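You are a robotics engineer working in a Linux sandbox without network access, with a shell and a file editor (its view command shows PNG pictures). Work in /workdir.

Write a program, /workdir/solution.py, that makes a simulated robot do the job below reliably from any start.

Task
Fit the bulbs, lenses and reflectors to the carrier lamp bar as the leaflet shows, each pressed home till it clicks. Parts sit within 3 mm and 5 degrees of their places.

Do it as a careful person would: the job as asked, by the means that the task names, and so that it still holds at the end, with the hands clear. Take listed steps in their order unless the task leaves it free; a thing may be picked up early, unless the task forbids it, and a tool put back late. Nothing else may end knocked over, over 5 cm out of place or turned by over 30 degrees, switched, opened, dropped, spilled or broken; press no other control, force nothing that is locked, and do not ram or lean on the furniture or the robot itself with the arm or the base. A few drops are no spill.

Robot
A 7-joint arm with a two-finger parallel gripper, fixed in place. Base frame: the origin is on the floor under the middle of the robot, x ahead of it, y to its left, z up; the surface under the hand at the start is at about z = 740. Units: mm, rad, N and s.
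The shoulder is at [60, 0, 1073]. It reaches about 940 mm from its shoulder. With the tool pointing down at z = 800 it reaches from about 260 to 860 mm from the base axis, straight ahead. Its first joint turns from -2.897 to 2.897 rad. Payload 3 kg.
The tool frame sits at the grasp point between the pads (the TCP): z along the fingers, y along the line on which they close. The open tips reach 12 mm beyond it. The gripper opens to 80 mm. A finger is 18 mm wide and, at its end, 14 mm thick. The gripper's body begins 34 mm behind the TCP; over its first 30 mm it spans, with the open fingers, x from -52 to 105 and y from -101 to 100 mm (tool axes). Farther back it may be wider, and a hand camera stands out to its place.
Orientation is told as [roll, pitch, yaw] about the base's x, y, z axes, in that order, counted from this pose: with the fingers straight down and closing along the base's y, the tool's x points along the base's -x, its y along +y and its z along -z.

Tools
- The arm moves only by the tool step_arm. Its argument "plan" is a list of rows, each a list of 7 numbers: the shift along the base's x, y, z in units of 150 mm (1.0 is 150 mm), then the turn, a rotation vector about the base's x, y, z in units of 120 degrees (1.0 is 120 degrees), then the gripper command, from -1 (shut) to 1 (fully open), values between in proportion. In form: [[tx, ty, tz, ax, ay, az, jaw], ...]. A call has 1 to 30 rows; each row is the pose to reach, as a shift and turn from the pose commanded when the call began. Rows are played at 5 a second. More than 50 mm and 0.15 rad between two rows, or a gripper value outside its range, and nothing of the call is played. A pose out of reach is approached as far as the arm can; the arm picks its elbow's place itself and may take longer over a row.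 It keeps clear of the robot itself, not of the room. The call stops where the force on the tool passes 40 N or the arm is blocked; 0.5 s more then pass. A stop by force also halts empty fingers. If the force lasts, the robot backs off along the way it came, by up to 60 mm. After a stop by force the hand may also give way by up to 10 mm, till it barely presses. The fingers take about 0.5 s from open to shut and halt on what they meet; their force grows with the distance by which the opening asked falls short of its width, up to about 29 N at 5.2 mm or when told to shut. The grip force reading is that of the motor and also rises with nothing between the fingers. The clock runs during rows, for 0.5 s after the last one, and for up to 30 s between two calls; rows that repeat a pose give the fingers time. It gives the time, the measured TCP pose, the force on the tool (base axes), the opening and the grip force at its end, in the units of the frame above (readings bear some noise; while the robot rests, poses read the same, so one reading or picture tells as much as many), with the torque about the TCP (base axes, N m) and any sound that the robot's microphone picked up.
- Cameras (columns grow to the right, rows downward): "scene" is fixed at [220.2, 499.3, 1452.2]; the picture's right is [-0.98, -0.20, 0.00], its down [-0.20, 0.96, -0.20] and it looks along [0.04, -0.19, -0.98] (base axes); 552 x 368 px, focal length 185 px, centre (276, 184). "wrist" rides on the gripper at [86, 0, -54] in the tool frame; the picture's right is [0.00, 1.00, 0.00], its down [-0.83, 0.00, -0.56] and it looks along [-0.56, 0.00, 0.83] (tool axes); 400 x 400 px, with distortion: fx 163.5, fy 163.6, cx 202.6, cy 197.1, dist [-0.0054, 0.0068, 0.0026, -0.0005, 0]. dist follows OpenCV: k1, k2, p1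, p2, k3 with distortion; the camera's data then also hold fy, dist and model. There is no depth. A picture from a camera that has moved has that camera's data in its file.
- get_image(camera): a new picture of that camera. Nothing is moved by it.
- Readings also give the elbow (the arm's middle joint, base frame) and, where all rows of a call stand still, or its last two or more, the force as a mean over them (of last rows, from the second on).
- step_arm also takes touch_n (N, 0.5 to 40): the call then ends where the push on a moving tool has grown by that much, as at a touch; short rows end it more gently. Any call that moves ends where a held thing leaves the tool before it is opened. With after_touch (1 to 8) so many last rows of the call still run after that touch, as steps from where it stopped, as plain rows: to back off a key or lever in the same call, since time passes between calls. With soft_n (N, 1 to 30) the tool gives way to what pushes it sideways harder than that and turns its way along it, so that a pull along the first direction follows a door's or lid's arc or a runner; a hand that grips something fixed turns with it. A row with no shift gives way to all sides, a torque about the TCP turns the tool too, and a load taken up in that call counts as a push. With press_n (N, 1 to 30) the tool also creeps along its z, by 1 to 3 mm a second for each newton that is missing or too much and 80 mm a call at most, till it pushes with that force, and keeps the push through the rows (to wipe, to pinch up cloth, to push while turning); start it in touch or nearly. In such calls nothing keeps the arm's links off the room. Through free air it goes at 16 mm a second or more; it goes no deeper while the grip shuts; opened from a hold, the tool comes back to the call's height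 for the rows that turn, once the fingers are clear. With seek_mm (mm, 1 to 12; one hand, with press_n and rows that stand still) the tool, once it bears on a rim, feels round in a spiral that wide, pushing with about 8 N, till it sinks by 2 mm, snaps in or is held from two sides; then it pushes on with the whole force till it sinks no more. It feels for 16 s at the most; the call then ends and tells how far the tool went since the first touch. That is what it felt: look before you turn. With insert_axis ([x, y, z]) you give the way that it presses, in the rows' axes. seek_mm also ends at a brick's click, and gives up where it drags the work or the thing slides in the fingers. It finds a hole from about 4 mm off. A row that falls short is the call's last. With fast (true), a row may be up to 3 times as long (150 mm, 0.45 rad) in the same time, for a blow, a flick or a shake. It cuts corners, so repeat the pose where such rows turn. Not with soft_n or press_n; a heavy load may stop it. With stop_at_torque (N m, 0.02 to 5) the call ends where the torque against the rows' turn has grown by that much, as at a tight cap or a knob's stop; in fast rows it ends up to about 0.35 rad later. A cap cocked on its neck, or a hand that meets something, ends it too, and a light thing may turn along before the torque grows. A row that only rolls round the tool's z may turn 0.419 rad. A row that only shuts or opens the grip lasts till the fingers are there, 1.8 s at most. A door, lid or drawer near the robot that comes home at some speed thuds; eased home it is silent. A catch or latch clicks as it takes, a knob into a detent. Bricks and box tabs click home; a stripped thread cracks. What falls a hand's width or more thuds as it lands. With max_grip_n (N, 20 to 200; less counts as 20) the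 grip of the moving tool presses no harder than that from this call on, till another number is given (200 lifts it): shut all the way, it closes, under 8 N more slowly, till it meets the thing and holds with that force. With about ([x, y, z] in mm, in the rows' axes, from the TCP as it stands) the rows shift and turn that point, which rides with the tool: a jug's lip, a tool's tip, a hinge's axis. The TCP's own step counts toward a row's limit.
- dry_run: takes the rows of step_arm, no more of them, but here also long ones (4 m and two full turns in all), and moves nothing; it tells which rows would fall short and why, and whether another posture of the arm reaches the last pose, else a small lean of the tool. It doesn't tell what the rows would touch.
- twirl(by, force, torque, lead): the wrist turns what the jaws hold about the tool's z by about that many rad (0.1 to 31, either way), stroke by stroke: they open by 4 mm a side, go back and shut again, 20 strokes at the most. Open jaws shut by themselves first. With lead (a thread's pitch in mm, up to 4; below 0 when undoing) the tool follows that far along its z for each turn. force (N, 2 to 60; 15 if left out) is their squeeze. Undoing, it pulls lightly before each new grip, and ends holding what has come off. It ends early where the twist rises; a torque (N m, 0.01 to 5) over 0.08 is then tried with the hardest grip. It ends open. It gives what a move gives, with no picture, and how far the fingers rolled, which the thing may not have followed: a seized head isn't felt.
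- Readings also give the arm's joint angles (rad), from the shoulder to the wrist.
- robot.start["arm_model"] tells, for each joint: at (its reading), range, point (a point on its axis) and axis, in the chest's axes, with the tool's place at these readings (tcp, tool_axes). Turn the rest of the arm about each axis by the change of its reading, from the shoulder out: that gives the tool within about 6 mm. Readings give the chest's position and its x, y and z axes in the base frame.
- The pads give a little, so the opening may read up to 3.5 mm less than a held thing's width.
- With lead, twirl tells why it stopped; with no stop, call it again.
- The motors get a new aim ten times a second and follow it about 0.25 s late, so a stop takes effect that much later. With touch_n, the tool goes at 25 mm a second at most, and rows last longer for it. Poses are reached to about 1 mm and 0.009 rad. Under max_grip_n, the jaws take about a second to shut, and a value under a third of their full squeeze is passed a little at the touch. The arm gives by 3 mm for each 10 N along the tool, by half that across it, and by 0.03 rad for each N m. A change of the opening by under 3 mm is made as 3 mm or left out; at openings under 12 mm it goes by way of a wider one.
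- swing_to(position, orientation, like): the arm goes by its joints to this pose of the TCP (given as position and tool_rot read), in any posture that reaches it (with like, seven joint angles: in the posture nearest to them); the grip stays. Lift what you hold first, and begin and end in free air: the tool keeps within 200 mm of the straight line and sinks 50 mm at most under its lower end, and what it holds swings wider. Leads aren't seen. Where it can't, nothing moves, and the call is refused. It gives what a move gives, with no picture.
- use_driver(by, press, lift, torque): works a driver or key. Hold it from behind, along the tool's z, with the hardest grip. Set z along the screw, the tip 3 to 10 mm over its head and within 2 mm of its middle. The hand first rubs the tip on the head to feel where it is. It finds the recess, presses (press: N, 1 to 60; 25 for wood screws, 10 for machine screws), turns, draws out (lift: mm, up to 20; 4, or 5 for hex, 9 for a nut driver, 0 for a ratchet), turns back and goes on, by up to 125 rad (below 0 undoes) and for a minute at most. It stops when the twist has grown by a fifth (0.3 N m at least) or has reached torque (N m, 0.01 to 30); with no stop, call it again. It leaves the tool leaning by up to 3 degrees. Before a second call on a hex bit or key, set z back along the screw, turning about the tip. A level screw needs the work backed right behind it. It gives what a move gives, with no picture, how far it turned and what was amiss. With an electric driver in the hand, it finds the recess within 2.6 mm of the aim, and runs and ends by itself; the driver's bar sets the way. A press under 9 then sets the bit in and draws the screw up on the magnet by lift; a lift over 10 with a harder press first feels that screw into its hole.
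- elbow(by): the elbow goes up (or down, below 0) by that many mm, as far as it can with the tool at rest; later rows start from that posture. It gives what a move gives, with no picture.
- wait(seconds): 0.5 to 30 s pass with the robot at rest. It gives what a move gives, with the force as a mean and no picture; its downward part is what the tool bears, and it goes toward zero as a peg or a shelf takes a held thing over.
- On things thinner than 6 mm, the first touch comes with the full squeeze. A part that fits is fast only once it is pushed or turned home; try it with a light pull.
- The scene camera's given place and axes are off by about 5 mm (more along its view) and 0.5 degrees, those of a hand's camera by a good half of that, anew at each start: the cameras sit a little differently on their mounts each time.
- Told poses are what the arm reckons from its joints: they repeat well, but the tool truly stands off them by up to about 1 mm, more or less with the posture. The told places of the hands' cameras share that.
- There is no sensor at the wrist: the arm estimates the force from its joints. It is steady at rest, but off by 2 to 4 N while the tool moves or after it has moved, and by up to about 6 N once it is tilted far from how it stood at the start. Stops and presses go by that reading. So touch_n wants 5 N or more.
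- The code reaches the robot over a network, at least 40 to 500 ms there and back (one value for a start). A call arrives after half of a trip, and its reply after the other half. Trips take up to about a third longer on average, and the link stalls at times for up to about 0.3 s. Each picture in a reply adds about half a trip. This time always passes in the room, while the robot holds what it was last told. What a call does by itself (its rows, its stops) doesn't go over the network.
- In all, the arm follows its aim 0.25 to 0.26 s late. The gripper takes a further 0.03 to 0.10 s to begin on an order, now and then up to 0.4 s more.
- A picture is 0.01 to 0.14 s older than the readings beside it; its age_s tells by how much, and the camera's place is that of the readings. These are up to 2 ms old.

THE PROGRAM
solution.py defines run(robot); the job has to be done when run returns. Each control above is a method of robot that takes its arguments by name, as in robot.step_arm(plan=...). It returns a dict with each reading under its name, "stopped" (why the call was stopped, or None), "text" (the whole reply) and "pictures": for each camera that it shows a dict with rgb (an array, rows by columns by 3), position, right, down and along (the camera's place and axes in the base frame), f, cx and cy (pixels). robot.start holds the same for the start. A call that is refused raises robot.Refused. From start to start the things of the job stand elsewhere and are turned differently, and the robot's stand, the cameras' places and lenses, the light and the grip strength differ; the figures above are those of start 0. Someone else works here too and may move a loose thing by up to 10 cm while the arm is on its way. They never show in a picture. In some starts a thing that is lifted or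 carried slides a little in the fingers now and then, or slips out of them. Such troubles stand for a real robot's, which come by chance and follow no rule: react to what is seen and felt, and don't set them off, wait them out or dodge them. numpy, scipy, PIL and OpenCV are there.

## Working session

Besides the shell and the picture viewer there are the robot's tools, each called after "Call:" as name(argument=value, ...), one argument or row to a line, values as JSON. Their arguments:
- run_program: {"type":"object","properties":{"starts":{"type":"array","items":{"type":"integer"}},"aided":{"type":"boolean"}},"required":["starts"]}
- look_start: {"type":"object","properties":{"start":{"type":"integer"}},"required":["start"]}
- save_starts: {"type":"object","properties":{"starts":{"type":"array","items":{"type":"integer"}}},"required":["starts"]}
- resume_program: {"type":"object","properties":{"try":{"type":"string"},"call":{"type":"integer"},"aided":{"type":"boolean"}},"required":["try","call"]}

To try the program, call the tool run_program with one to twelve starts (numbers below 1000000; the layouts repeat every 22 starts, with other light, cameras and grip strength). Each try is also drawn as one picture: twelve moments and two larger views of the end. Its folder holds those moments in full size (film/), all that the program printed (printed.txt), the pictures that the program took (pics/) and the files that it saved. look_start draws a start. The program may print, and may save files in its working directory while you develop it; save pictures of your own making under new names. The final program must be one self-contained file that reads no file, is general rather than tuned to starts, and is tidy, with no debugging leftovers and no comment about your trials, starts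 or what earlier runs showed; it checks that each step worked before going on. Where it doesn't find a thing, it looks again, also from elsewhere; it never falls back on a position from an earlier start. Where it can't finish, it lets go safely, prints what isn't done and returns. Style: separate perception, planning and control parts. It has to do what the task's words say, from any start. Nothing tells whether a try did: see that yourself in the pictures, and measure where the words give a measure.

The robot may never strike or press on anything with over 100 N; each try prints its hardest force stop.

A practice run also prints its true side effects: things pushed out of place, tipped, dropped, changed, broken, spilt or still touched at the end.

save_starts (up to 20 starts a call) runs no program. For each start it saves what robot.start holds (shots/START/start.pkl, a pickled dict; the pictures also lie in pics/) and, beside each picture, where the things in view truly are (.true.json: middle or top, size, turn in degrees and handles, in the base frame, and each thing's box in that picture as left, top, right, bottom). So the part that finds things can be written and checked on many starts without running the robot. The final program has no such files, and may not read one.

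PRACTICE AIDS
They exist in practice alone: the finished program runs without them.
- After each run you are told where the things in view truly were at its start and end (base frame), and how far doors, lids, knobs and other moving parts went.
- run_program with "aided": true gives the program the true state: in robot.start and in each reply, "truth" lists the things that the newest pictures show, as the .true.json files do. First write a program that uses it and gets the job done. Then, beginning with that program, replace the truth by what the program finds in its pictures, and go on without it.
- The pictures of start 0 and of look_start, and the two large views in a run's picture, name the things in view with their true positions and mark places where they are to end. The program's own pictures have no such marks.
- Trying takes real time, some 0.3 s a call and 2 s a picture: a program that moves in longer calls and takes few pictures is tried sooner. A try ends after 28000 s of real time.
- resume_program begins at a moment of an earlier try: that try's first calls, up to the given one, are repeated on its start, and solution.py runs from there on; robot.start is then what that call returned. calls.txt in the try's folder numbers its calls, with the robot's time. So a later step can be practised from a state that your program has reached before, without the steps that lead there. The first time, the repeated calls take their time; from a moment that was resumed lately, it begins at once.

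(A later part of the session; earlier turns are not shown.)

```bash
cd /workdir; cat src/c_planning.py
```

```text
# ======================================================================================
# Planning
# ======================================================================================

class Kinematics:
    """The arm's model; every method takes many postures at once."""

    def __init__(self, start):
        model = start["arm_model"]
        chest = Pose(np.array(start["chest position"], float), np.array(start["chest axes"], float).T)
        self.at = np.array(model["at"], float)
        self.low, self.high = np.array(model["range"], float).T
        self.low[3] = max(self.low[3], 0.45)    # with a straighter elbow the reach shrinks again
        self.points = chest(model["point"])
        axes = np.array(model["axis"], float) @ chest.R.T
        self.axes = axes / np.linalg.norm(axes, axis=1)[:, None]
        self.tool = chest @ Pose(np.array(model["tcp"], float), turn(turn_of(np.array(model["tool_axes"], float).T)))
        self.shoulder = self.points[0]

    def forward(self, joints):
        """The tool's places and axes, and each joint's point and axis."""
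        R, shift = np.tile(np.eye(3), (len(joints), 1, 1)), np.zeros((len(joints), 3))
        points, axes = np.empty((2, len(joints), 7, 3))
        for j in range(7):
            points[:, j], axes[:, j] = R @ self.points[j] + shift, R @ self.axes[j]
            angle, cross = (joints[:, j] - self.at[j])[:, None, None], np.cross(np.eye(3), self.axes[j])
            R = R @ (np.eye(3) + np.sin(angle) * cross + (1 - np.cos(angle)) * (cross @ cross))
            shift = points[:, j] - R @ self.points[j]
        return R @ self.tool.p + shift, R @ self.tool.R, points, axes

    def pose(self, joints):
        p, R, _, _ = self.forward(joints[None])
        return Pose(p[0], R[0])

    def solve(self, p, R, seeds, rounds=40):
        """Postures near the seeds, drawn away from the joints' ends, and whether each reaches its pose."""
        joints = seeds.copy()
        middle, half = (self.low + self.high) / 2, (self.high - self.low) / 2
        for k in range(rounds):
            at, facing, points, axes = self.forward(joints)
            miss = np.c_[(p - at) / 300, turn_of(R @ facing.transpose(0, 2, 1))]
            slopes = np.concatenate([np.cross(axes, at[:, None] - points) / 300, axes], axis=2)
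            inverse = slopes @ np.linalg.inv(slopes.transpose(0, 2, 1) @ slopes + 1e-3 * np.eye(6))
            spread = (joints - middle) / half
            ease = -0.15 * (3 * spread ** 7 + spread * [0, 0, 1.5, 0, 0.1, 0, 0]) * (k < rounds - 8)
            step = ease + (inverse @ (miss - (ease[:, None] @ slopes)[:, 0])[..., None])[..., 0]
            step /= np.maximum(1, abs(step).max(1) / 0.35)[:, None]
            joints = np.clip(joints + step, self.low + 0.1, self.high - 0.1)
        return joints, np.linalg.norm(miss, axis=1) < 0.003

    def seeds(self, p, R, wrist):
        """First guesses with the elbow up and the wrist's two bending joints as given."""
        joints = np.tile([0.0, 0.7, 0.0, 1.9, *wrist, 0.0], (len(p), 1))
        joints[:, 0] = np.arctan2(p[:, 1] - self.shoulder[1], p[:, 0] - self.shoulder[0])
        left = self.forward(joints)[1].transpose(0, 2, 1) @ R
        middle = (self.low[6] + self.high[6]) / 2
        joints[:, 6] = middle + wrap(np.arctan2(left[:, 1, 0] - left[:, 0, 1], left[:, 0, 0] + left[:, 1, 1]) - middle)
        return joints

    def strain(self, joints):
        """A cost for postures near the joints' ends, with the elbow swung out or the wrist turned over."""
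        margin = np.minimum(joints - self.low, self.high - joints)
        return 12 * np.square(np.maximum(0.45 - margin, 0)).sum(1) + 0.4 * abs(joints[:, 2]) + 0.1 * abs(joints[:, 4])


def box_skin(low, high, spacing=7.0):
    """Points on the faces of a box."""
    lines = [np.linspace(a, b, int(np.ceil((b - a) / spacing)) + 1) for a, b in zip(low, high)]
    points = np.array(list(itertools.product(*lines)))
    return points[np.any(np.isclose(points, low) | np.isclose(points, high), axis=1)]


BODY_SKIN = np.vstack([box_skin(*box) for box in BODY_BOXES])
FINGER_SKIN = np.vstack([box_skin(*box, 5.0) for box in finger_boxes(0.0)])


def finger_skin(opening):
    half = len(FINGER_SKIN) // 2
    return FINGER_SKIN + np.repeat([[0, -opening / 2, 0], [0, opening / 2, 0]], half, axis=0)


def finger_depth(facing):
    """How far the lowest corner of the fingers lies under the TCP."""
    return float(-(FINGER_SKIN @ facing[2]).min())


def clearance(points, solids, limit=30.0):
    """The least distance from the points to the solids, up to the limit."""
    low, high = points.min(0), points.max(0)
    least = limit
    for solid in solids:
        if np.linalg.norm(solid.middle - np.clip(solid.middle, low, high)) < solid.radius + limit:
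            least = min(least, float((solid.normals @ points.T - solid.offsets[:, None]).max(0).min()))
    return least


@dataclass(frozen=True, eq=False)
class Load:
    """A part in the hand."""
    kind: Kind
    pose: Pose      # in the tool frame
    width: float    # between the pads

    def skin(self):
        half = np.array(self.kind.size) / 2
        return self.pose(box_skin(-half, half, 10.0))


@dataclass(frozen=True, eq=False)
class Reach:
    """A pose of the hand for some work, and the way to it: down from a hover pose."""
    pose: Pose
    opening: float
    cost: float
    load: Load = None           # what the hand will hold, or holds
    hover: Pose = None
    posture: np.ndarray = None  # at the hover pose


def cheapest_first(reaches):
    return sorted(reaches, key=lambda reach: reach.cost)


class Planner:
    """Chooses grasps, views and routes that the arm reaches without touching anything."""

    GAP = 3.0           # least distance from the hand to a thing
    CRUISE = 64.0       # least height over the table on the way, so that a lens passes under

    def __init__(self, kinematics, scene):
        self.kinematics, self.scene = kinematics, scene

    # ---- Clearance and reach ----

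    def room(self, pose, opening, solids):
        """The hand's clearance at work; the fingertips alone may come close to what lies under them."""
        body, fingers = pose(BODY_SKIN), pose(finger_skin(opening))
        if fingers[:, 2].min() < self.scene.table + 0.9 or body[:, 2].min() < self.scene.table + 4:
            return -1.0
        return min(clearance(body, solids, 14.0), clearance(fingers + 2.5 * UP, solids, 14.0))

    def arm_room(self, joints):
        """The clearance of wrist and forearm from the leaflet and from things as high as a fitted lens."""
        p, R, points, _ = self.kinematics.forward(joints)
        balls = [(p - R[:, :, 2] * back, radius) for back, radius in ((130, 50), (180, 55), (240, 58))]
        balls += [(points[:, 4] + t * (points[:, 3] - points[:, 4]), radius)
                  for t, radius in ((0, 70), (0.25, 90), (0.6, 75), (1, 80))]
        room = np.min([middle[:, 2] - radius - self.scene.table - 55 for middle, radius in balls], axis=0)
        for solid, (middle, radius) in itertools.product(self.scene.leaflet_solids(), balls):
            room = np.minimum(room, solid.distance(middle) - radius)
        return room

    def hover_over(self, pose, skin):
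        """The lowest pose straight above from which the hand can travel."""
        points, solids = pose(skin), self.scene.solids()
        rise = max(0.0, self.scene.table + self.CRUISE + 4 - points[:, 2].min())
        while rise < 160 and clearance(points + rise * UP, solids) < 18:
            rise += 8
        return pose.shifted(rise * UP)

    def hand_skin(self, opening, load=None):
        return np.vstack([BODY_SKIN, finger_skin(opening)] + ([load.skin()] if load else []))

    def postures(self, poses, now):
        """For each pose the best posture and its cost, which is infinite where there is none."""
        p, R = np.array([pose.p for pose in poses]), np.array([pose.R for pose in poses])
        seeds = [self.kinematics.seeds(p, R, wrist) for wrist in ((0, 0.8), (1.7, 0.7), (-1.7, 0.7), (0, -0.3))]
        seeds.append(np.tile(now, (len(p), 1)))
        joints, reached = self.kinematics.solve(np.tile(p, (len(seeds), 1)), np.tile(R, (len(seeds), 1, 1)), np.vstack(seeds))
        cost = self.kinematics.strain(joints) + 0.25 * np.linalg.norm(joints - now, axis=1)
        cost = np.where(reached & (self.arm_room(joints) > 5), cost, np.inf).reshape(len(seeds), -1)
        return joints.reshape(len(seeds), -1, 7)[cost.argmin(0), np.arange(len(p))], cost.min(0)

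    def choose(self, options, now, solids, accept=None, gap=GAP, patience=200):
        """The best of these reaches that is clear, within reach and accepted, with its hover pose; or None.

        The options come cheapest first; no more than patience of them are put to accept.
        """
        clear = (replace(option, cost=option.cost + 0.15 * (14 - room))
                 for option in options if (room := self.room(option.pose, option.opening, solids)) >= gap)
        while some := list(itertools.islice(clear, 40)):
            joints, costs = self.postures([option.pose for option in some], now)
            for i in np.argsort(costs + [option.cost for option in some])[:np.isfinite(costs).sum()]:
                hover = self.hover_over(some[i].pose, self.hand_skin(some[i].opening, some[i].load))
                posture, reached = self.kinematics.solve(hover.p[None], hover.R[None], joints[i][None], 16)
                reach = replace(some[i], hover=hover, posture=posture[0])
                if reached[0] and (accept is None or accept(reach)):
                    return reach
                if (patience := patience - 1) == 0:
                    return None
        return None

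    # ---- Routes ----

    def route(self, start, goal, opening, load):
        """Postures to swing through from start to goal, or None."""
        skin, solids = self.hand_skin(opening, load)[::2], self.scene.solids()

        def rooms(joints):
            p, R, _, _ = self.kinematics.forward(joints)
            clouds = [skin @ facing.T + at for at, facing in zip(p, R)]
            return np.minimum(self.arm_room(joints) + 10, [
                min(clearance(cloud, solids), cloud[:, 2].min() - self.scene.table - self.CRUISE + 15) for cloud in clouds])

        def passable(a, b):
            joints = np.linspace(a, b, int(abs(b - a).max() / 0.05) + 3)
            p = self.kinematics.forward(joints)[0]
            strays = np.linalg.norm(p - np.linspace(p[0], p[-1], len(p)), axis=1).max()
            sinks = min(p[0, 2], p[-1, 2]) - p[:, 2].min()
            return strays < 130 and sinks < 35 and rooms(joints).min() >= need

        def between(a, b, depth):
            if passable(a, b):
                return [b]
            if depth == 0:
                return None
            ends = self.kinematics.forward(np.array([a, b]))[0] - self.kinematics.shoulder
            middle = (a + b) / 2
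            azimuth = bearing(ends[0]) + wrap(bearing(ends[1]) - bearing(ends[0])) / 2
            radius, height = np.hypot(ends[:, 0], ends[:, 1]).mean(), ends[:, 2].max()
            places = np.array([self.kinematics.shoulder + max(radius - pull, 420) * heading(azimuth) + (height + rise) * UP
                               for rise, pull in ((15, 0), (50, 30), (100, 70), (170, 140))])
            vias, _ = self.kinematics.solve(places, self.kinematics.pose(middle).R[None], np.tile(middle, (len(places), 1)), 20)
            for via in vias[rooms(vias) >= need]:
                first = between(a, via, depth - 1)
                second = first and between(via, b, depth - 1)
                if second:
                    return first + second
            return None

        need = min(13.0, rooms(np.array([start, goal])).min() - 3)
        return next(filter(None, (between(start, goal, depth) for depth in range(4))), None)

    # ---- Views ----

    def outward(self, point):
        return bearing(point - self.kinematics.shoulder)

    def view(self, options, now):
        """The best of these (camera place, tool axes, cost) as a reach, or None."""
        skin, solids = self.hand_skin(80.0), self.scene.solids()

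        def free(pose):
            points = pose(skin)
            return clearance(points, solids) > 20 and points[:, 2].min() > self.scene.table + self.CRUISE + 4

        reaches = cheapest_first(Reach(Pose(eye - R @ CAMERA_AT, R), 80.0, cost) for eye, R, cost in options)
        return self.choose((reach for reach in reaches if free(reach.pose)), now, solids)

    def view_from_above(self, point, now, height=165.0, unlike=None):
        """A view of this place, from as nearly straight above as the arm can; turned well away from the pose unlike."""
        out, options = self.outward(point), []
        for back, higher, swing, tip in itertools.product((0, 50, 110, 190), (0, 60), range(-150, 151, 30), (20, 8)):
            eye = np.array([*point[:2], self.scene.table + height + higher]) - back * heading(out)
            slant = np.arctan2(back, height + higher)
            pitch = deg(tip + 8) - slant * np.cos(deg(swing))
            R = hand_axes(out + deg(swing), pitch, -slant * np.sin(deg(swing)) * 0.5)
            if unlike is None or np.linalg.norm(turn_of(R @ unlike.R.T)) > deg(70):
                options.append((eye, R, back / 25 + higher / 40 + abs(swing) / 400))
        return self.view(options, now)

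    def view_at(self, point, yaw, pitch, distance, now):
        """A view with this place in the middle of the picture, from about this direction."""
        options = []
        for swing, tip, farther in itertools.product((0, -15, 15, -30, 30), (0, -8, 8, -16), (0, 40, 90)):
            R = hand_axes(yaw + deg(swing), pitch + deg(tip))
            options.append((point - R @ CAMERA_ALONG * (distance + farther), R, abs(swing) / 8 + abs(tip) / 4 + farther / 20))
        return self.view(options, now)

    # ---- Grasps ----

    def grasp(self, part, facing, offset, height, width, cost, play):
        """A grasp with the TCP so far off the part's middle and so high, or as low as the fingertips allow."""
        spot = part.pose([*offset, 0])
        pose = Pose(np.array([*spot[:2], part.floor + max(height, finger_depth(facing) + 1.5)]), facing)
        # The closing pads turn the part square to them.
        squared = about_z(wrap(bearing(facing[:, 1]) - part.pose.yaw, np.pi / 2)) @ part.pose.R
        held = Pose(spot - squared @ [*offset, 0], squared)
        return Reach(pose, min(80.0, width + play), cost, Load(part.kind, pose.inverse() @ held, width))

    def fitting_grasps(self, part):
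        """Grasps from which the part can be fitted."""
        kind, yaw = part.kind, part.pose.yaw
        if kind.family == "bulb":
            # The hand leans over the glass, so that a quarter turn stands the bulb on its stem.
            return [self.grasp(part, hand_axes(yaw, deg(pitch)), (max(8.0, BULB_GRIP - kind.seat), 0), 0, kind.size[1],
                               abs(pitch - 49) / 6 + (18 - play) / 8, play)
                    for pitch, play in itertools.product((49, 45, 41), (18, 11))]
        if kind.family == "lens":
            return [self.grasp(part, hand_axes(yaw + swing, deg(pitch)), (0, 0), height, kind.size[1],
                               abs(pitch) / 10 + (height - 36) / 20 + (24 - play) / 10, play)
                    for swing, pitch, height, play in itertools.product((0, np.pi), (0, -12, 12), (36, 45), (24, 12))]
        return [self.grasp(part, hand_axes(deg(swing)), (0, 0), 14.5, kind.size[1], (20 - play) / 10, play)
                for swing, play in itertools.product(range(0, 360, 15), (20, 10))]

    def moving_grasps(self, part):
        """Grasps that serve to lay the part elsewhere."""
        kind, yaw = part.kind, part.pose.yaw
        length, width, height = kind.size
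        if kind.family == "reflector":
            ways, heights = [(swing, (0, 0), width, 0.0, 14) for swing in range(0, 360, 15)], (0,)
        elif kind.family == "bulb":
            ways = [(swing + askew, (6, 0), width, abs(askew) / 12, play + abs(askew) * 0.4)
                    for swing in (0, 180) for askew in (0, -20, 20) for play in (14, 8)]
            ways += [(swing, (0, aside), length, 4 + abs(aside) / 4, play)
                     for swing in (90, 270) for aside in (0, -5, 5) for play in (12, 7)]
            heights = (0, height / 2 + 8)
        else:
            inset = length / 2 - 18
            ways = [(swing + askew, (along, 0), width, abs(askew) / 8 + abs(along) / 30, 26 if askew else 18)
                    for swing in ((0, 90, 180, 270) if length == width else (0, 180))
                    for askew in (0, -20, 20) for along in ((0,) if length == width else (0, -inset, inset))]
            heights = (36, 44)
        return [self.grasp(part, hand_axes(yaw + deg(swing), deg(pitch)), offset, z, span,
                           cost + abs(pitch) / 20 + z / 40 - play / 30, play)
                for (swing, offset, span, cost, play), pitch, z
                in itertools.product(ways, (0, -10, 10, -20, 20, -30, 30, 40, 48), heights)]

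    def pick(self, part, grasps, now, without=(), accept=None, gap=GAP, patience=200):
        """The best of these grasps, or None."""
        own = [part.solid()]
        sparing = (grasp for grasp in cheapest_first(grasps) if clearance(grasp.pose(BODY_SKIN), own) > 2)
        return self.choose(sparing, now, self.scene.solids(without=(part, *without)), accept, gap, patience)

    def pick_to_fit(self, part, side, now, without=(), leeway=np.inf):
        """The best grasp with which the part can be taken and fitted as it lies, or None."""
        grasps = [grasp for grasp in self.fitting_grasps(part) if grasp.cost <= leeway]
        return self.pick(part, grasps, now, without,
                         lambda grasp: self.fitting(grasp.load, side, grasp.posture, (part, *without)), patience=12)

    # ---- Placings ----

    def fitting(self, load, side, now, without=()):
        """The reach that puts a held part in its place on the bar, or None."""
        place = self.scene.place(load.kind, side)
        swings = (0, 180) if load.kind.family == "lens" else range(0, 360, 10)
        options = [Reach(Pose(place.p, about_z(deg(swing)) @ place.R) @ load.pose.inverse(), load.width + 8, 0.0, load)
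                   for swing in swings]
        return self.choose(options, now, self.scene.solids(without))

    def laying(self, load, now, near, side=None, avoid=None, without=()):
        """The reach that lays a held part on a free spot of the table, or None.

        With side, it can be fitted on that side from there; with avoid, it lies well off that place and the bar.
        """
        kind, solids = load.kind, self.scene.solids(without)
        spots = self.scene.spots + kind.size[2] / 2 * UP
        radius = np.hypot(*(spots - self.kinematics.shoulder)[:, :2].T)
        free = np.min([solid.distance(spots) for solid in solids], axis=0) - kind.size[0] / 2
        cost = np.linalg.norm(spots - near, axis=1) / 150 + abs(radius - 580) / 120 - np.minimum(free, 60) / 25
        if avoid is not None:
            cost += 4 * ramp(-self.scene.bar_solids()[0].distance(spots), -120, -60)
            free[np.linalg.norm(spots - avoid, axis=1) < 190] = 0
        usable = np.flatnonzero((free > 12) & (radius > 360) & (radius < 780))

        def options():
            for i, swing in itertools.product(usable[np.argsort(cost[usable])], range(-150, 181, 30)):
                part = Part(kind, Pose(spots[i], about_z(self.outward(spots[i]) + deg(swing))))
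                if side is None or kind.family != "bulb" or roomy(self.fitting_grasps(part)[0]):
                    yield Reach(part.pose @ load.pose.inverse(), load.width + 12, cost[i], load)

        def roomy(grasp):
            return self.room(grasp.pose, grasp.opening, solids) > 7

        def ready(reach):
            return self.pick_to_fit(Part(kind, reach.pose @ load.pose), side, reach.posture, without, leeway=0.0)

        return self.choose(options(), now, solids, None if side is None else ready, patience=60)

    def dragging(self, part, now):
        """The reach that sets the shut fingertips on a far lens, and the shift that brings it nearer; or None."""
        solids, out = self.scene.solids(without=(part,)), self.outward(part.pose.p)
        half = np.array(part.kind.size) / 2
        skin = part.pose(box_skin(-half, half, 10.0))

        def free_run(direction):
            blocked = (run for run in range(10, 130, 10) if clearance(skin + run * direction, solids) < 4)
            return next(blocked, 130) - 10

        shifts = [free_run(way) * way for way in (-heading(out + deg(swing)) for swing in range(-60, 61, 15))]
        shift = min(shifts, key=lambda shift: flat_distance(part.pose.p + shift, self.kinematics.shoulder))
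        options = []
        for swing, pitch, beyond in itertools.product(range(0, 360, 15), (-45, -35, -25, 25, 35, 45), (10, 0, -10)):
            facing = hand_axes(out + deg(swing), deg(pitch))
            tip = facing @ [np.copysign(FINGER_HALF_WIDTH, -pitch), 0, FINGER_TIP]
            spot = part.pose.p + half[2] * UP + beyond * heading(out)
            if all(self.room(Pose(spot - tip + t * shift, facing), 0.0, solids) >= self.GAP for t in (0.5, 1.0)):
                options.append(Reach(Pose(spot - tip, facing), 0.0, abs(pitch) / 30 - beyond / 10))
        reach = self.choose(cheapest_first(options), now, solids) if np.linalg.norm(shift) >= 20 else None
        return reach and (reach, shift)
```

```bash
cd /workdir; cat src/e_job.py; cat t_sim.py
```

```text
# ======================================================================================
# The job
# ======================================================================================

def step_name(kind, side):
    return f"{'left' if side < 0 else 'right'} {kind.name}"


class Job:
    ATTEMPTS = 16   # rounds of looking and handling for each part

    def __init__(self, robot):
        self.start = robot.start
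        self.arm, self.kinematics = Arm(robot), Kinematics(robot.start)
        self.scene = self.planner = self.hand = None
        self.station = None     # the view of the whole bar
        self.bias = None        # the bar's calibrated pose, counted from the pose that this view gives
        self.current = None     # the part that is being worked on

    # ---- Getting to know the table ----

    def find_bar(self):
        """The bar's rough pose, from the first pictures or else from a look round."""
        arm, pictures = self.arm, self.start["pictures"]
        views = [View(pictures["scene"]), View(pictures["wrist"], arm.pose, arm.width)]
        bar = spot_bar(views, TABLE_GUESS, 0.3)
        home = bearing(arm.pose.p - self.kinematics.shoulder)
        for swing in (0, 40, 80, -40, -80):
            if bar is not None:
                break
            azimuth = home + deg(swing)
            place = np.array([*(self.kinematics.shoulder + 450 * heading(azimuth))[:2], TABLE_GUESS + 340])
            arm.swing(Pose(place, hand_axes(azimuth)), np.r_[azimuth, 0, 0, 2.2, 0, 1, 0])
            views.append(arm.picture())
            bar = spot_bar(views, TABLE_GUESS, 0.3)
        if bar is None:
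            raise Trouble("the lamp bar is nowhere in sight")
        return bar

    def facing_frame(self):
        """The bar's frame with y pointing away from the robot."""
        bar = self.scene.bar
        return bar if bar.R[:, 1] @ (bar.p - self.kinematics.shoulder) > 0 else Pose(bar.p, bar.R @ about_z(np.pi))

    def overviews(self):
        """Pictures from high over the near side of the table."""
        frame, shoulder, views = self.facing_frame(), self.kinematics.shoulder * [1, 1, 0], []
        for x in sorted((-360, -120, 120, 360), key=lambda x: x * np.sign(frame.local(self.arm.pose.p)[0]), reverse=True):
            out = frame([x, -110, 0]) * [1, 1, 0] - shoulder
            options = []
            for radius, pitch in itertools.product((1.0, 0.92, 0.84), (4, 12)):
                R = hand_axes(frame.yaw + np.pi / 2 - x / 1440, deg(pitch))
                place = shoulder + out * radius * min(1, 640 / np.linalg.norm(out)) + (self.scene.table + 290) * UP
                options.append((place + R @ CAMERA_AT, R, 30 * (1 - radius) + pitch / 4))
            reach = self.planner.view(options, self.arm.joints)
            if reach is not None:
                views.append(self.hand.look(reach))
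        return views

    def bar_views(self):
        """Near pictures of the bar from very different sides, which also show how the camera sits on the hand."""
        frame, views = self.facing_frame(), []
        sense = np.sign(frame.local(self.arm.pose.p)[0]) or 1.0
        for x, swing, pitch, distance in ((200, 0, -28, 230), (120, -80, 5, 190), (0, 0, 30, 190),
                                          (-120, 80, 5, 190), (-200, 0, -28, 230)):
            reach = self.planner.view_at(frame([sense * x, 0, BAR_TOP]), frame.yaw + deg(90 + sense * swing),
                                         deg(pitch), distance, self.arm.joints)
            if reach is not None:
                views.append(self.hand.look(reach))
        return views

    def survey(self):
        """Find the bar, the leaflet, the blocks and the parts, and calibrate the hand's camera."""
        self.scene = scene = Scene(self.find_bar())
        self.planner = Planner(self.kinematics, scene)
        self.hand = Hand(self.arm, self.planner)
        scene.leaflet = self.facing_frame() @ flat_pose(0, 110, 0, 0), 450.0    # all that it may take up
        views = self.overviews()
        bar = spot_bar(views, scene.table, 0.35, scene.bar)
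        if bar is None:
            raise Trouble("the lamp bar is not where it seemed to be")
        scene.bar, scene.mount, _ = fit_bar(views, right_way_round(views, bar), scene.mount, calibrate=True)
        scene.leaflet = spot_leaflet(views, scene) or scene.leaflet
        near = self.bar_views()
        scene.bar, scene.mount, agreeing = fit_bar(views + near, scene.bar, scene.mount, calibrate=True)
        if agreeing < 600:
            raise Trouble("the lamp bar could not be measured")
        views = [view.mount(scene.mount) for view in views + near]
        scene.leaflet = spot_leaflet(views, scene) or scene.leaflet
        scene.blocks = spot_blocks(views, scene)
        scene.loose = merge_parts([part for view in views for part in spot_parts(view, scene)])
        self.check_bar()
        for part in [part for part in scene.loose if part.quality < SURE]:
            self.inspect(part)
        scene.spots = table_spots(scene)

    def check_bar(self):
        """Look at the whole bar, always from the same pose, and follow it if it has shifted; gives the view."""
        scene, frame = self.scene, self.facing_frame()
        self.station = self.station or self.planner.view_at(frame.p, frame.yaw + np.pi / 2, deg(26), 340, self.arm.joints)
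        if self.station is None:
            raise Trouble("the lamp bar can't be looked at")
        view = self.hand.look(self.station)
        bar = follow_bar(view, scene)
        if bar is None:
            raise Trouble("the lamp bar is not seen well")
        self.bias = self.bias or bar.inverse() @ scene.bar
        scene.bar = bar @ self.bias
        update_parts(view, scene)
        return view

    def look_down_on(self, point, height=165.0, unlike=None):
        reach = self.planner.view_from_above(point, self.arm.joints, height, unlike)
        return reach and self.hand.look(reach)

    def inspect(self, part):
        """Measure a part from just above, if need be from two sides; False if it isn't there."""
        scene, view = self.scene, None
        for height in (165.0, 185.0):
            view = part in scene.loose and self.look_down_on(part.pose.p, height, view and view.hand)
            if not view:
                break
            aimed_at, part.quality, part.detail = part.pose.p, 0.0, 0.0
            update_parts(view, scene)
            if part.quality > SURE and (flat_distance(part.pose.p, aimed_at) < 15 or height > 165):
                break
        if part.quality < SURE:
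            scene.loose = [other for other in scene.loose if other is not part]
        elif part.kind is AMBER_LENS and view:
            part.pose = ribs_across(view, part)
        return part in scene.loose

    def search(self, kind):
        """Look over the table, beginning near the hand, until an untried loose part of this kind shows."""
        scene, start = self.scene, self.arm.pose.p
        spots = [scene.bar([x, y, 0]) for x in range(-450, 451, 180) for y in (-150, 150)]
        alike = [part for part in scene.loose if part.kind.colour == kind.colour and part.kind is not kind]
        for target in sorted(spots, key=lambda spot: flat_distance(spot, start)) + alike:
            if any(part.kind is kind and part.failures < 2 for part in scene.loose):
                return
            if isinstance(target, Part):
                self.inspect(target)
            elif view := self.look_down_on(target, 240.0):
                update_parts(view, scene)

    # ---- Handling one part ----

    def choose_part(self, kind, side):
        """The loose part for this place: the one in hand so far, or the one that lies more to that side."""
        self.search(kind)
        parts = [part for part in self.scene.loose if part.kind is kind]
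        if not parts:
            raise Trouble(f"no loose {kind.name} is in sight")
        return min(parts, key=lambda part: (part.failures // 2, part is not self.current,
                                            -side * self.scene.bar.local(part.pose.p)[0]))

    def move_part(self, part, side=None, avoid=None, gap=Planner.GAP):
        """Lay a part where it can be fitted from, or away from the place avoid; gives it, or None if that can't be."""
        planner, layings = self.planner, []

        def can_lay(grasp):
            layings.append(planner.laying(grasp.load, grasp.posture, part.pose.p, side, avoid, (part,)))
            return layings[-1]

        grasp = planner.pick(part, planner.moving_grasps(part), self.arm.joints, accept=can_lay, gap=gap, patience=6)
        if grasp is None:
            return None
        self.hand.take(part, grasp)
        return self.hand.lay(layings[-1])

    def clear_away(self, point, helps, keep):
        """Move a loose part near this place without which helps() holds; False if there is none."""
        near = [part for part in self.scene.loose if part is not keep and flat_distance(part.pose.p, point) < 220]
        near.sort(key=lambda part: flat_distance(part.pose.p, point))
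        groups = [(part,) for part in near] + list(itertools.combinations(near[:4], 2)) + [tuple(near)]
        blockers = dict.fromkeys(part for group in groups if helps(group) for part in group)
        return any(not self.inspect(part) or self.move_part(part, avoid=point) for part in blockers)

    def make_ready(self, part, side):
        """Do one thing that brings a part nearer to being fitted, when it can't be as it lies."""
        planner, place = self.planner, self.scene.place(part.kind, side)

        def fits(without):
            return planner.fitting(planner.fitting_grasps(part)[0].load, side, self.arm.joints, (part, *without))

        def grips(without):
            return planner.pick(part, planner.moving_grasps(part), self.arm.joints, without)

        if not fits(()):
            if not self.clear_away(place.p, fits, part):
                raise Trouble(f"the hand has no room at the place of the {part.kind.name}")
        elif moved := self.move_part(part, side) or self.move_part(part, side, gap=1.2):
            self.current = moved
        elif not grips(()) and self.clear_away(part.pose.p, grips, part):
            pass
        elif drag := planner.dragging(part, self.arm.joints):
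            self.hand.drag(part, *drag)
        elif moved := self.move_part(part):
            self.current = moved
        else:
            raise Trouble(f"the hand has no room at the {part.kind.name}")

    def try_to_fit(self, kind, side):
        """One round: look at a part, then fit it or make it ready for that."""
        planner, hand = self.planner, self.hand
        self.current = part = self.choose_part(kind, side)
        if not self.inspect(part) or part.kind is not kind:
            return
        grasp = planner.pick_to_fit(part, side, self.arm.joints)
        if grasp is None:
            self.make_ready(part, side)
            return
        hand.take(part, grasp)
        reach = planner.fitting(hand.load, side, self.arm.joints) or planner.fitting(grasp.load, side, grasp.posture)
        hand.travel(reach)
        hand.insert(reach.pose)
        self.scene.fitted.append((kind, side))
        hand.let_go(8.0)
        self.confirm(kind, side)

    def confirm(self, kind, side):
        """See that a part has stayed in its place, looking more closely in doubt."""
        def shows(view):
            part = Part(kind, self.scene.place(kind, side))
            return not view or colour_share(view, part, ~view.free)[0] > 0.35

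        if not shows(self.check_bar()) and not shows(self.look_down_on(self.scene.place(kind, side).p, 200.0)):
            self.scene.fitted.remove((kind, side))
            raise Trouble(f"the {kind.name} has not stayed in its place")

    def free_hand(self, side=None):
        """Raise the hand and lay down whatever it holds."""
        hand, planner = self.hand, self.planner
        if not hand.holds():
            hand.load = None
            self.arm.jaws(max(self.arm.opening, min(80.0, self.arm.width + 10)))
        hand.rise()
        if hand.load is not None:
            start = hand.load, self.arm.joints, self.arm.pose.p
            reach = planner.laying(*start, side) or planner.laying(*start)
            if reach is None:
                raise Trouble("there is no free spot on the table")
            self.current = hand.lay(reach)

    def fit(self, kind, side):
        troubled = False
        for _ in range(self.ATTEMPTS):
            try:
                if troubled:
                    self.free_hand(side)
                    self.check_bar()
                troubled = False
                if (kind, side) not in self.scene.fitted:
                    self.try_to_fit(kind, side)
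                if (kind, side) in self.scene.fitted:
                    return
            except Trouble as trouble:
                print(f"{step_name(kind, side)}: {trouble}")
                troubled = True
                if self.current is not None:
                    self.current.failures += 1
        raise Trouble(f"the {step_name(kind, side)} could not be fitted")

    def work(self):
        self.survey()
        for kind, side in STEPS:
            self.fit(kind, side)

    def give_up(self):
        """Leave the hand empty and clear of the work, as far as that can be done."""
        for _ in range(3 if self.hand else 0):
            try:
                self.free_hand()
                return
            except Trouble as trouble:
                print(f"While letting go: {trouble}")


def run(robot):
    job = Job(robot)
    try:
        job.work()
    except (Trouble, robot.Refused) as trouble:
        print(f"Stopped: {trouble}.")
        job.give_up()
    open_steps = [step_name(*step) for step in STEPS if job.scene is None or step not in job.scene.fitted]
    print("Not done: " + ", ".join(open_steps) if open_steps else "All parts are fitted and clicked home.")
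# kinematic harness with perfect perception: t_sim.py seeds...
from t_common import *
from lay import things
from multiprocessing import Pool
import io,contextlib
def layout(i,rng):
    T=[]
    for j in (i%22,i%22+22):
        if j<40:
            for t in things(j):
                if not any(t['name']==u['name'] and flat_distance(t['centre'],u['centre'])<5 for u in T): T.append(t)
    b=[t for t in T if 'carrier' in t['name']][0]; sc=Scene(flat_pose(*b['centre'][:2],740,deg(b['yaw'])))
    fr=sc.bar if sc.bar.R[:,1]@sc.bar.p>0 else Pose(sc.bar.p,sc.bar.R@about_z(np.pi))
    L=[t for t in T if 'leaflet' in t['name']]
    if L:
        P=flat_pose(*L[0]['centre'][:2],740,fr.yaw+wrap(deg(L[0]['yaw'])-fr.yaw,np.pi)); sc.leaflet=P@flat_pose(0,-92,0,0),211.
    else: sc.leaflet=fr@flat_pose(0,150,0,0),211.
    sc.blocks=[flat_pose(*t['centre'][:2],747,deg(t['yaw'])) for t in T if 'block' in t['name']]
    for t in T:
        for k in KINDS:
            if k.name in t['name'] and sum(p.kind is k for p in sc.loose)<2: sc.loose.append(Part(k,flat_pose(*t['centre'][:2],740+k.size[2]/2,rng.uniform(0,7) if k.family=='bulb' else deg(t['yaw'])),.9,1))
    for k in KINDS:
        while sum(p.kind is k for p in sc.loose)<2:
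            p=Part(k,fr@flat_pose(rng.uniform(-300,300),rng.uniform(-200,100),k.size[2]/2,rng.uniform(0,7)),.9,1)
            if fits(sc,fr,p,8): sc.loose.append(p)
    return sc,fr
def fits(sc,fr,p,m):
    h=np.array(p.kind.size)/2; u,v,_=fr.local(p.pose.p)
    return clearance(p.pose(box_skin(-h,h,5)),sc.solids((p,)))>m and v>-225 and abs(u)<540 and flat_distance(p.pose.p,[0,0])<max(860,getattr(p,'r0',0))
def one(seed):
    rng=np.random.default_rng(seed); st=load('shots/0/start.pkl'); out=[]; t0=time.time()
    class R: start=st
    job=Job(R); sc,fr=layout(seed,rng); job.scene=sc; pl=job.planner=Planner(job.kinematics,sc); hand=job.hand=Hand(job.arm,pl); arm=job.arm
    sc.spots=table_spots(sc); vmin=fr.local(sc.spots)[:,1].min()
    def travel(r):
        if pl.route(arm.joints,r.posture,arm.opening,hand.load) is None: out.append('NOROUTE'); pickle.dump((sc,arm.joints,r,arm.opening,hand.load),open('/tmp/nr%d.pkl'%seed,'wb'))
        arm.joints=r.posture; arm.pose=r.hover
    def take(p,g):
        travel(g); arm.opening=g.opening
        if seed>=22 and rng.random()<.2:
            old=p.pose; p.r0=flat_distance(old.p,[0,0])
            for _ in range(50):
                p.pose=Pose(old.p+rng.uniform(40,100)*heading(rng.uniform(0,7)),about_z(rng.uniform(-.5,.5))@old.R)
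                if fits(sc,fr,p,2): out.append('~'); raise Trouble('moved')
            p.pose=old
        hand.load=g.load; sc.loose.remove(p); arm.opening=arm.width=g.load.width
    def lay(r):
        travel(r); P=r.pose@hand.load.pose; p=Part(hand.load.kind,Pose(P.p+[*rng.normal(0,1,2),0],about_z(rng.normal(0,.03))@P.R),.9,1); sc.loose.append(p); hand.load=None; out.append('m'+p.kind.name[0]+p.kind.family[0]); return p
    def look(r): travel(r); arm.opening=80; return True
    def drag(p,r,s): travel(r); p.pose=p.pose.shifted(s); out.append('drag')
    def inspect(p):
        if not job.look_down_on(p.pose.p): out.append('NOVIEW')
        return True
    def check_bar():
        job.station=job.station or pl.view_at(fr.p,fr.yaw+np.pi/2,deg(26),340,arm.joints); look(job.station)
    hand.travel=travel; hand.take=take; hand.lay=lay; hand.look=look; hand.drag=drag; hand.insert=lambda s:out.append('|'); hand.let_go=lambda x:setattr(hand,'load',None); hand.rise=lambda:None; arm.jaws=lambda x:None
    job.inspect=inspect; job.check_bar=check_bar; job.confirm=lambda k,s:check_bar(); job.search=lambda k:None; job.survey=check_bar
    buf=io.StringIO()
    try:
        with contextlib.redirect_stdout(buf): job.work()
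    except Trouble as e:
        out.append('FAIL %s'%e); p=job.current; out.append('at %s r%.0f'%(fr.local(p.pose.p).round(),flat_distance(p.pose.p,[0,0]))); pickle.dump((sc,p,arm.joints),open('/tmp/fail%d.pkl'%seed,'wb'))
    msg=sorted({l for l in buf.getvalue().split('\n') if l and 'moved' not in l})
    return '%d v%.0f st%.1f %s %s %.0fs'%(seed,vmin,job.station.cost,''.join(o if len(o)<2 else ' '+o for o in out),msg or '',time.time()-t0)
if __name__=='__main__':
    for s in Pool(2).imap(one,eval(sys.argv[1])): print(s,flush=True)
```

```bash
cd /workdir; cat src/d_control.py; cat src/z_dev.py; cat t_common.py; cat ed.py
```

```text
# ======================================================================================
# Control
# ======================================================================================

class Trouble(Exception):
    """A move did not go as planned."""


class Arm:
    """The robot's calls and its latest readings."""

    def __init__(self, robot):
        self.robot = robot
        self.opening = 80.0     # as asked
        self.clicks = 0
        self._read(robot.start)

    def _read(self, reply):
        facing = Rotation.from_euler("xyz", reply["tool_rot"]).as_matrix() @ FINGERS_DOWN
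        self.pose = Pose(np.array(reply["position"], float), facing)
        self.joints = np.array(reply["joint angles"], float)
        self.force = np.array(reply["wrist_force"], float)
        self.width = float(reply["gripper_width"])
        self.stopped = reply.get("stopped")
        self.clicks += any(sound in str(reply.get("heard", "")) for sound in ("snap", "click"))
        return reply

    def shift(self, vector, rotation=np.zeros(3), step=30.0, rest=0, **options):
        """Move along a straight line, with rest rows at its end."""
        count = max(1, int(np.ceil(max(np.linalg.norm(vector) / step, np.linalg.norm(rotation) / 0.12))))
        stride = np.r_[np.asarray(vector) / 150, np.asarray(rotation) / deg(120)] / count
        jaw = float(np.clip(self.opening / 40 - 1, -1, 1))
        while count > 0:
            rows = [[*(k * stride).tolist(), jaw] for k in range(1, min(count, 30 - rest) + 1)]
            count -= len(rows)
            self._read(self.robot.step_arm(plan=rows + rows[-1:] * (rest if count == 0 else 0), **options))
            if self.stopped:
                return

    def line(self, goal, **options):
        """Go straight to a pose; as the move is reckoned from the readings, it also trims a remaining error."""
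        self.shift(goal.p - self.pose.p, turn_of(goal.R @ self.pose.R.T), **options)

    def swing(self, pose, posture):
        """Go by the joints; False if the robot refuses."""
        angles = Rotation.from_matrix(pose.R @ FINGERS_DOWN).as_euler("xyz")
        try:
            self._read(self.robot.swing_to(position=pose.p.tolist(), orientation=angles.tolist(), like=posture.tolist()))
        except self.robot.Refused:
            return False
        return True

    def jaws(self, opening):
        if opening != self.opening:
            self.opening = opening
            self.shift(np.zeros(3), rest=1)

    def picture(self):
        self._read(self.robot.wait(seconds=0.5))
        return View(self.robot.get_image(camera="wrist")["pictures"]["wrist"], self.pose, self.width)


class Hand:
    """Guarded moves and skills; each checks its outcome and raises Trouble if that is wrong."""

    FIRM = 34.0     # the hardest push on a part, N
    GIVE = 0.45     # how far the arm gives, mm per N

    def __init__(self, arm, planner):
        self.arm, self.planner, self.scene = arm, planner, planner.scene
        self.load = None

    # ---- Moving about ----

    def holds(self):
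        return self.load is not None and -4.5 < self.arm.width - self.load.width < 2.5

    def check_load(self):
        if self.load is not None and not self.holds():
            name, self.load = self.load.kind.name, None
            raise Trouble(f"the {name} is not between the fingers")

    def travel(self, reach):
        """Swing to the hover pose of a reach."""
        arm, kinematics = self.arm, self.planner.kinematics
        route = self.planner.route(arm.joints, reach.posture, max(arm.width, arm.opening), self.load)
        if route is None:
            raise Trouble("no free way for the arm")
        for posture in route:
            if not arm.swing(kinematics.pose(posture), posture):
                for between in np.linspace(arm.joints, posture, 5)[1:]:
                    if not arm.swing(kinematics.pose(between), between):
                        arm.line(kinematics.pose(between))
                    if arm.stopped:
                        break
            self.check_load()
            if arm.stopped or np.linalg.norm(arm.pose.p - kinematics.pose(posture).p) > 15:
                raise Trouble("the arm was held up on its way")

    def lower(self, goal, step=5.0, touch=7.0):
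        """Go down to a pose until something bears the hand; gives the height that is left."""
        for _ in range(5):
            height = self.arm.pose.p[2]
            self.arm.line(goal, step=step, touch_n=touch)
            self.check_load()
            if not self.arm.stopped or height - self.arm.pose.p[2] < 0.5:
                break
        return float(self.arm.pose.p[2] - goal.p[2])

    def feel_down(self, pose, beyond):
        """Creep down to a pose and a little beyond it; gives the height over the pose at which that ended."""
        return self.lower(pose.shifted(-beyond * UP), step=1.5, touch=5.0) - beyond

    def lower_freely(self, goal):
        """Go down to a pose that should be clear, and settle there."""
        if self.lower(goal) > 2.5 or np.linalg.norm(self.arm.pose.p - goal.p) > 6:
            raise Trouble("the hand met something on its way down")
        self.settle(goal)

    def settle(self, goal):
        for _ in range(2):
            if np.linalg.norm(self.arm.pose.p - goal.p) > 0.6:
                self.arm.line(goal, rest=1)

    def rise(self):
        """Go straight up until the hand is free to travel."""
        skin = self.planner.hand_skin(self.arm.width, self.load)
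        rise = self.planner.hover_over(self.arm.pose, skin).p - self.arm.pose.p
        if rise[2] > 2:
            self.arm.shift(rise + 2 * UP, step=14.0)
        self.check_load()

    def look(self, reach):
        self.travel(reach)
        self.arm.jaws(80.0)
        return self.arm.picture().mount(self.scene.mount)

    # ---- Taking and laying down ----

    def take(self, part, grasp):
        """Grip a part and lift it. It is looked at once more from just above, as it may have been moved."""
        arm, goal = self.arm, grasp.pose
        self.travel(grasp)
        arm.jaws(grasp.opening)
        if has_moved(arm.picture().mount(self.scene.mount), part):
            raise Trouble(f"the {part.kind.name} is not where it was")
        self.lower_freely(goal.shifted(4 * UP))
        gap = goal.p[2] - finger_depth(goal.R) - part.floor
        if gap < 3.5:
            # The fingertips come close to the surface, so they feel for its true height first.
            goal = goal.shifted(np.clip(self.feel_down(goal.shifted(-gap * UP), 4.0), -3, 3) * UP)
        self.settle(goal)
        arm.jaws(0.0)
        self.load = replace(grasp.load, pose=grasp.load.pose.shifted((goal.p - arm.pose.p) @ arm.pose.R * [1, 0, 1]))
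        self.check_load()
        self.scene.loose.remove(part)
        self.rise()

    def let_go(self, play):
        """Open the fingers by this much and go up."""
        self.arm.jaws(min(80.0, self.load.width + play))
        self.load = None
        self.rise()

    def lay(self, reach):
        """Lay the held part on the table; gives it as it should lie there."""
        self.travel(reach)
        self.lower(reach.pose.shifted(8 * UP))
        if self.feel_down(reach.pose, 5.0) < -3.5:
            raise Trouble("no table was felt under the part")
        part = Part(self.load.kind, reach.pose @ self.load.pose)
        self.scene.loose.append(part)
        self.let_go(12.0)
        return part

    def drag(self, part, reach, shift):
        """Press lightly on a lens and draw it over the table."""
        arm = self.arm
        self.travel(reach)
        arm.jaws(0.0)
        arm.line(reach.pose.shifted(10 * UP), step=5.0, touch_n=7.0)
        if abs(self.feel_down(reach.pose, 8.0)) > 5:
            raise Trouble(f"the top of the {part.kind.name} was not felt")
        arm.shift(-7.0 * self.GIVE * UP)
        arm.shift(shift, step=5.0, touch_n=20.0)
        part.pose = part.pose.shifted(shift)
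        self.rise()

    # ---- Fitting ----

    def seek(self, width):
        """Feel round for the way in; True once the part has sunk or is held from the sides."""
        self.arm.shift(np.zeros(3), rest=2, press_n=14.0, seek_mm=width, insert_axis=[0.0, 0.0, -1.0])
        self.check_load()
        return "sank" in (self.arm.stopped or "")

    def push(self):
        """Push down, harder step by step, until it clicks or the push is firm; then take the push back."""
        arm, clicks = self.arm, self.arm.clicks
        idle, aim = arm.force[2], arm.pose.p[2]
        for _ in range(16):
            missing = self.FIRM - (arm.force[2] - idle)
            if arm.clicks > clicks or missing < 2:
                break
            step = min(2.2, missing * self.GIVE)
            arm.shift(-step * UP, rest=1)
            aim = arm.pose.p[2] if arm.stopped else aim - step
        arm.shift(max(0.0, arm.pose.p[2] - aim - 1.0) * UP, rest=1)

    def insert(self, seat):
        """Set the held part on its place and press it home till it clicks."""
        arm, clicks = self.arm, self.arm.clicks
        self.lower(seat.shifted(18 * UP))
        self.settle(seat.shifted(18 * UP))
        entered = self.feel_down(seat, 4.0) < 4.0 or arm.clicks > clicks or self.seek(4.0) or self.seek(7.0)
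        if entered and arm.clicks == clicks:
            self.push()
        if arm.clicks == clicks:
            raise Trouble(f"the {self.load.kind.name} did not click, {arm.pose.p[2] - seat.p[2]:.1f} mm over its seat")


# ---- dev only ----
import pickle, time, traceback
_LOG = open('log.txt', 'w', buffering=1)
def _l(*a): print(*a, file=_LOG)
_r = lambda v, n=1: np.round(np.asarray(v, float), n).tolist()
_STD = {'stopped','text','time_s','position','tool_rot','wrist_force','moment','gripper_width','grasp_force','joint angles','elbow',"joints allow a turn about the tool's z of",'chest position','chest axes','truth','pictures','mean force','stops so far'}
class _Spy:
    def __init__(s, robot): s.r = robot; s.start = robot.start; s.Refused = robot.Refused; s.n = 0; s.job = None; s.t = 0; s.truth = None
    def __getattr__(s, name):
        def call(**kw):
            s.n += 1
            try: d = getattr(s.r, name)(**kw)
            except s.r.Refused as e: _l('  #%d' % s.n, name, 'REFUSED', str(e)[:200]); raise
            if name == 'get_image': d = {**s.last, **d}
            s.last = d; s.t = d['time_s']; ex = {k: v for k, v in d.items() if k not in _STD}
            if name == 'get_image':
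                c = dict(d['pictures'][kw['camera']]); c['p'] = np.array(d['position']); c['R'] = Rotation.from_euler('xyz', d['tool_rot']).as_matrix() @ FINGERS_DOWN
                c['truth'] = s.truth = d.get('truth'); c['width'] = d['gripper_width']; j = s.job; c['joints'] = d['joint angles']
                if j and j.scene:
                    sc = j.scene; f = lambda p: (p.p, p.R)
                    c['scene'] = dict(bar=f(sc.bar), mount=sc.mount, leaflet=sc.leaflet and (f(sc.leaflet[0]), sc.leaflet[1]), blocks=[f(b) for b in sc.blocks], loose=[(p.kind.name, f(p.pose), p.quality, p.detail) for p in sc.loose], fitted=[(k.name, x) for k, x in sc.fitted], load=j.hand and j.hand.load and (j.hand.load.kind.name, f(j.hand.load.pose), j.hand.load.width))
                pickle.dump(c, open('p_%04d.pkl' % s.n, 'wb')); _l('  #%d pic' % s.n)
            elif name != 'wait':
                o = {k: v for k, v in kw.items() if k not in ('plan', 'position', 'orientation', 'like')}
                w = 'by %s' % _r(np.array(kw['plan'][-1][:3]) * 150) if 'plan' in kw else 'dq %.2f' % abs(np.array(d['joint angles']) - kw.get('like', 0)).max()
                _l('  #%d %.0fs' % (s.n, s.t), name[:5], w, o or '', 'p', d['position'], 'F', d['wrist_force'], 'w', d['gripper_width'], 'q', _r(d['joint angles']), (d['stopped'] or '')[:70], ex or '')
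            return d
        return call
def _wrap(cls, name, after=None):
    f = getattr(cls, name)
    def g(self, *a, **k):
        _l('>', name, *[(x.kind.name, _r(x.pose.p), round(np.degrees(x.pose.yaw)), 'q%.2f' % x.quality) if isinstance(x, Part) else x.name if isinstance(x, Kind) else ('cost %.1f' % x.cost, _r(x.pose.p), 'z', _r(x.pose.R[:, 2], 2), x.opening) if isinstance(x, Reach) else _r(x.p) if isinstance(x, Pose) else x if isinstance(x, (int, float)) else '' for x in a])
        try: r = f(self, *a, **k)
        except Trouble as e: _l('! TROUBLE in', name, e, 'call', SPY.n); raise
        if after: after(self, r, *a)
        return r
    setattr(cls, name, g)
def _true(kind, p):
    T = [t for t in SPY.truth or [] if kind.name in t['name']]
    return min(T, key=lambda t: np.linalg.norm(t['centre'] - p)) if T else None
def _insp(job, ok, part):
    t = _true(part.kind, part.pose.p)
    _l('= inspect', ok, part.kind.name, _r(part.pose.p), 'q%.2f' % part.quality, t and ('err', _r(part.pose.p - t['centre']), round(np.degrees(wrap(part.pose.yaw - deg(t['yaw']), np.pi))), t['tilt']))
def _held(tag):
    def f(hand, *a):
        if AIDED and hand.load:
            hand.arm.picture(); p = hand.arm.pose @ hand.load.pose; t = _true(hand.load.kind, p.p)
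            _l('= held', tag, hand.load.kind.name, t and (_r((t['centre'] - p.p) @ hand.arm.pose.R), 'world', _r(t['centre'] - p.p), 'tilt', t['tilt']))
    return f
def _surv(job, r):
    sc = job.scene; _l('= survey bar', _r(sc.bar.p), _r(np.degrees(sc.bar.yaw)), 'mount', _r(sc.mount[:3]), 'leaflet', _r(sc.leaflet[0].p, 0), round(sc.leaflet[1]), 'blocks', len(sc.blocks), [(p.kind.name, round(p.quality, 2)) for p in sc.loose])
for _n in ('move_part', 'make_ready', 'search', 'recover', 'fit', 'clear_away'): _wrap(Job, _n)
_wrap(Job, 'inspect', _insp); _wrap(Job, 'survey', _surv)
_wrap(Hand, 'take', _held('lifted')); _wrap(Hand, 'travel', _held('moved')); _wrap(Hand, 'lay'); _wrap(Hand, 'drag')
_wrap(Hand, 'insert', lambda h, r, *a: _l('= insert', h.load and h.load.kind.name, r, 'off', _r(h.arm.pose.p - a[0].p)))
_init = Job.__init__
def _ji(self, robot): _init(self, robot); robot.job = self
Job.__init__ = _ji
_run = run
def run(robot):
    global SPY, AIDED
    SPY = _Spy(robot); AIDED = robot.start.get('truth') is not None; t = time.process_time()
    try: globals().get('experiment', _run)(SPY)
    except Exception: _l(traceback.format_exc()); print(traceback.format_exc()[-600:])
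    print('calls', SPY.n, 'sim %.0f' % SPY.t, 'cpu %.0f' % (time.process_time() - t))
import glob,pickle,time,json,sys,numpy as np,cv2
for f in sorted(glob.glob('/workdir/src/[a-e]_*.py')): exec(compile(open(f).read(),f,'exec'))
from mont import mont
def load(f): return pickle.load(open(f,'rb'))
def view(f,m=None):
    c=load(f); v=View(c,Pose(c['p'],c['R']),c['width']); v.truth=c['truth']; v.f=f
    return v if m is None else v.mount(m)
DIRS=[d for d in sorted(glob.glob('/workdir/runs/01[01]_start*')) if glob.glob(d+'/p_*cal.pkl')]
KN={k.name:k for k in KINDS}
def scene_from(c):
    s=c['scene']; P=lambda t:Pose(*t); sc=Scene(P(s['bar'])); sc.mount=s['mount']; sc.leaflet=s['leaflet'] and (P(s['leaflet'][0]),s['leaflet'][1])
    sc.blocks=[P(b) for b in s['blocks']]; sc.loose=[Part(KN[n],P(p),q,d) for n,p,q,d in s['loose']]; sc.fitted=[(KN[n],x) for n,x in s['fitted']]
    return sc
def pics(run): return sorted(glob.glob('/workdir/runs/%s/p_*.pkl'%run))
def pic_before(run,line):
    import re
    L=open('/workdir/runs/%s/log.txt'%run).read().split('\n')[:line]
    n=[int(m.group(1)) for l in L if (m:=re.match(r'  #(\d+) pic',l))][-1]
    return '/workdir/runs/%s/p_%04d.pkl'%(run,n)
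def vs(f):
    c=load(f); sc=scene_from(c); return view(f,sc.mount),sc
def overlay(v,sc=None,parts=()):
    im=np.clip(v.rgb[...,::-1],0,255).astype(np.uint8).copy()
    for p in list(parts)+(sc.loose if sc else []):
        if (v.camera.local(p.pose.p)[2]>20):
            h=cv2.convexHull(v.project(p.pose(p.kind.shell)).astype(np.float32)); cv2.polylines(im,[(h*16).astype(np.int32)],True,(0,255,0),1,cv2.LINE_AA,4)
    cv2.putText(im,v.f.split('/')[-2][4:]+' '+v.f[-8:-4],(2,12),0,.45,(255,255,0))
    return im
def sub(path, pairs):
    s=open(path).read()
    for a,b in pairs:
        if isinstance(a,tuple):
            i=s.index(a[0]); j=s.index(a[1],i) if a[1] else len(s); s=s[:i]+b+s[j:]
        else:
            assert s.count(a)==1,(path,a,s.count(a)); s=s.replace(a,b)
    open(path,'w').write(s)
```

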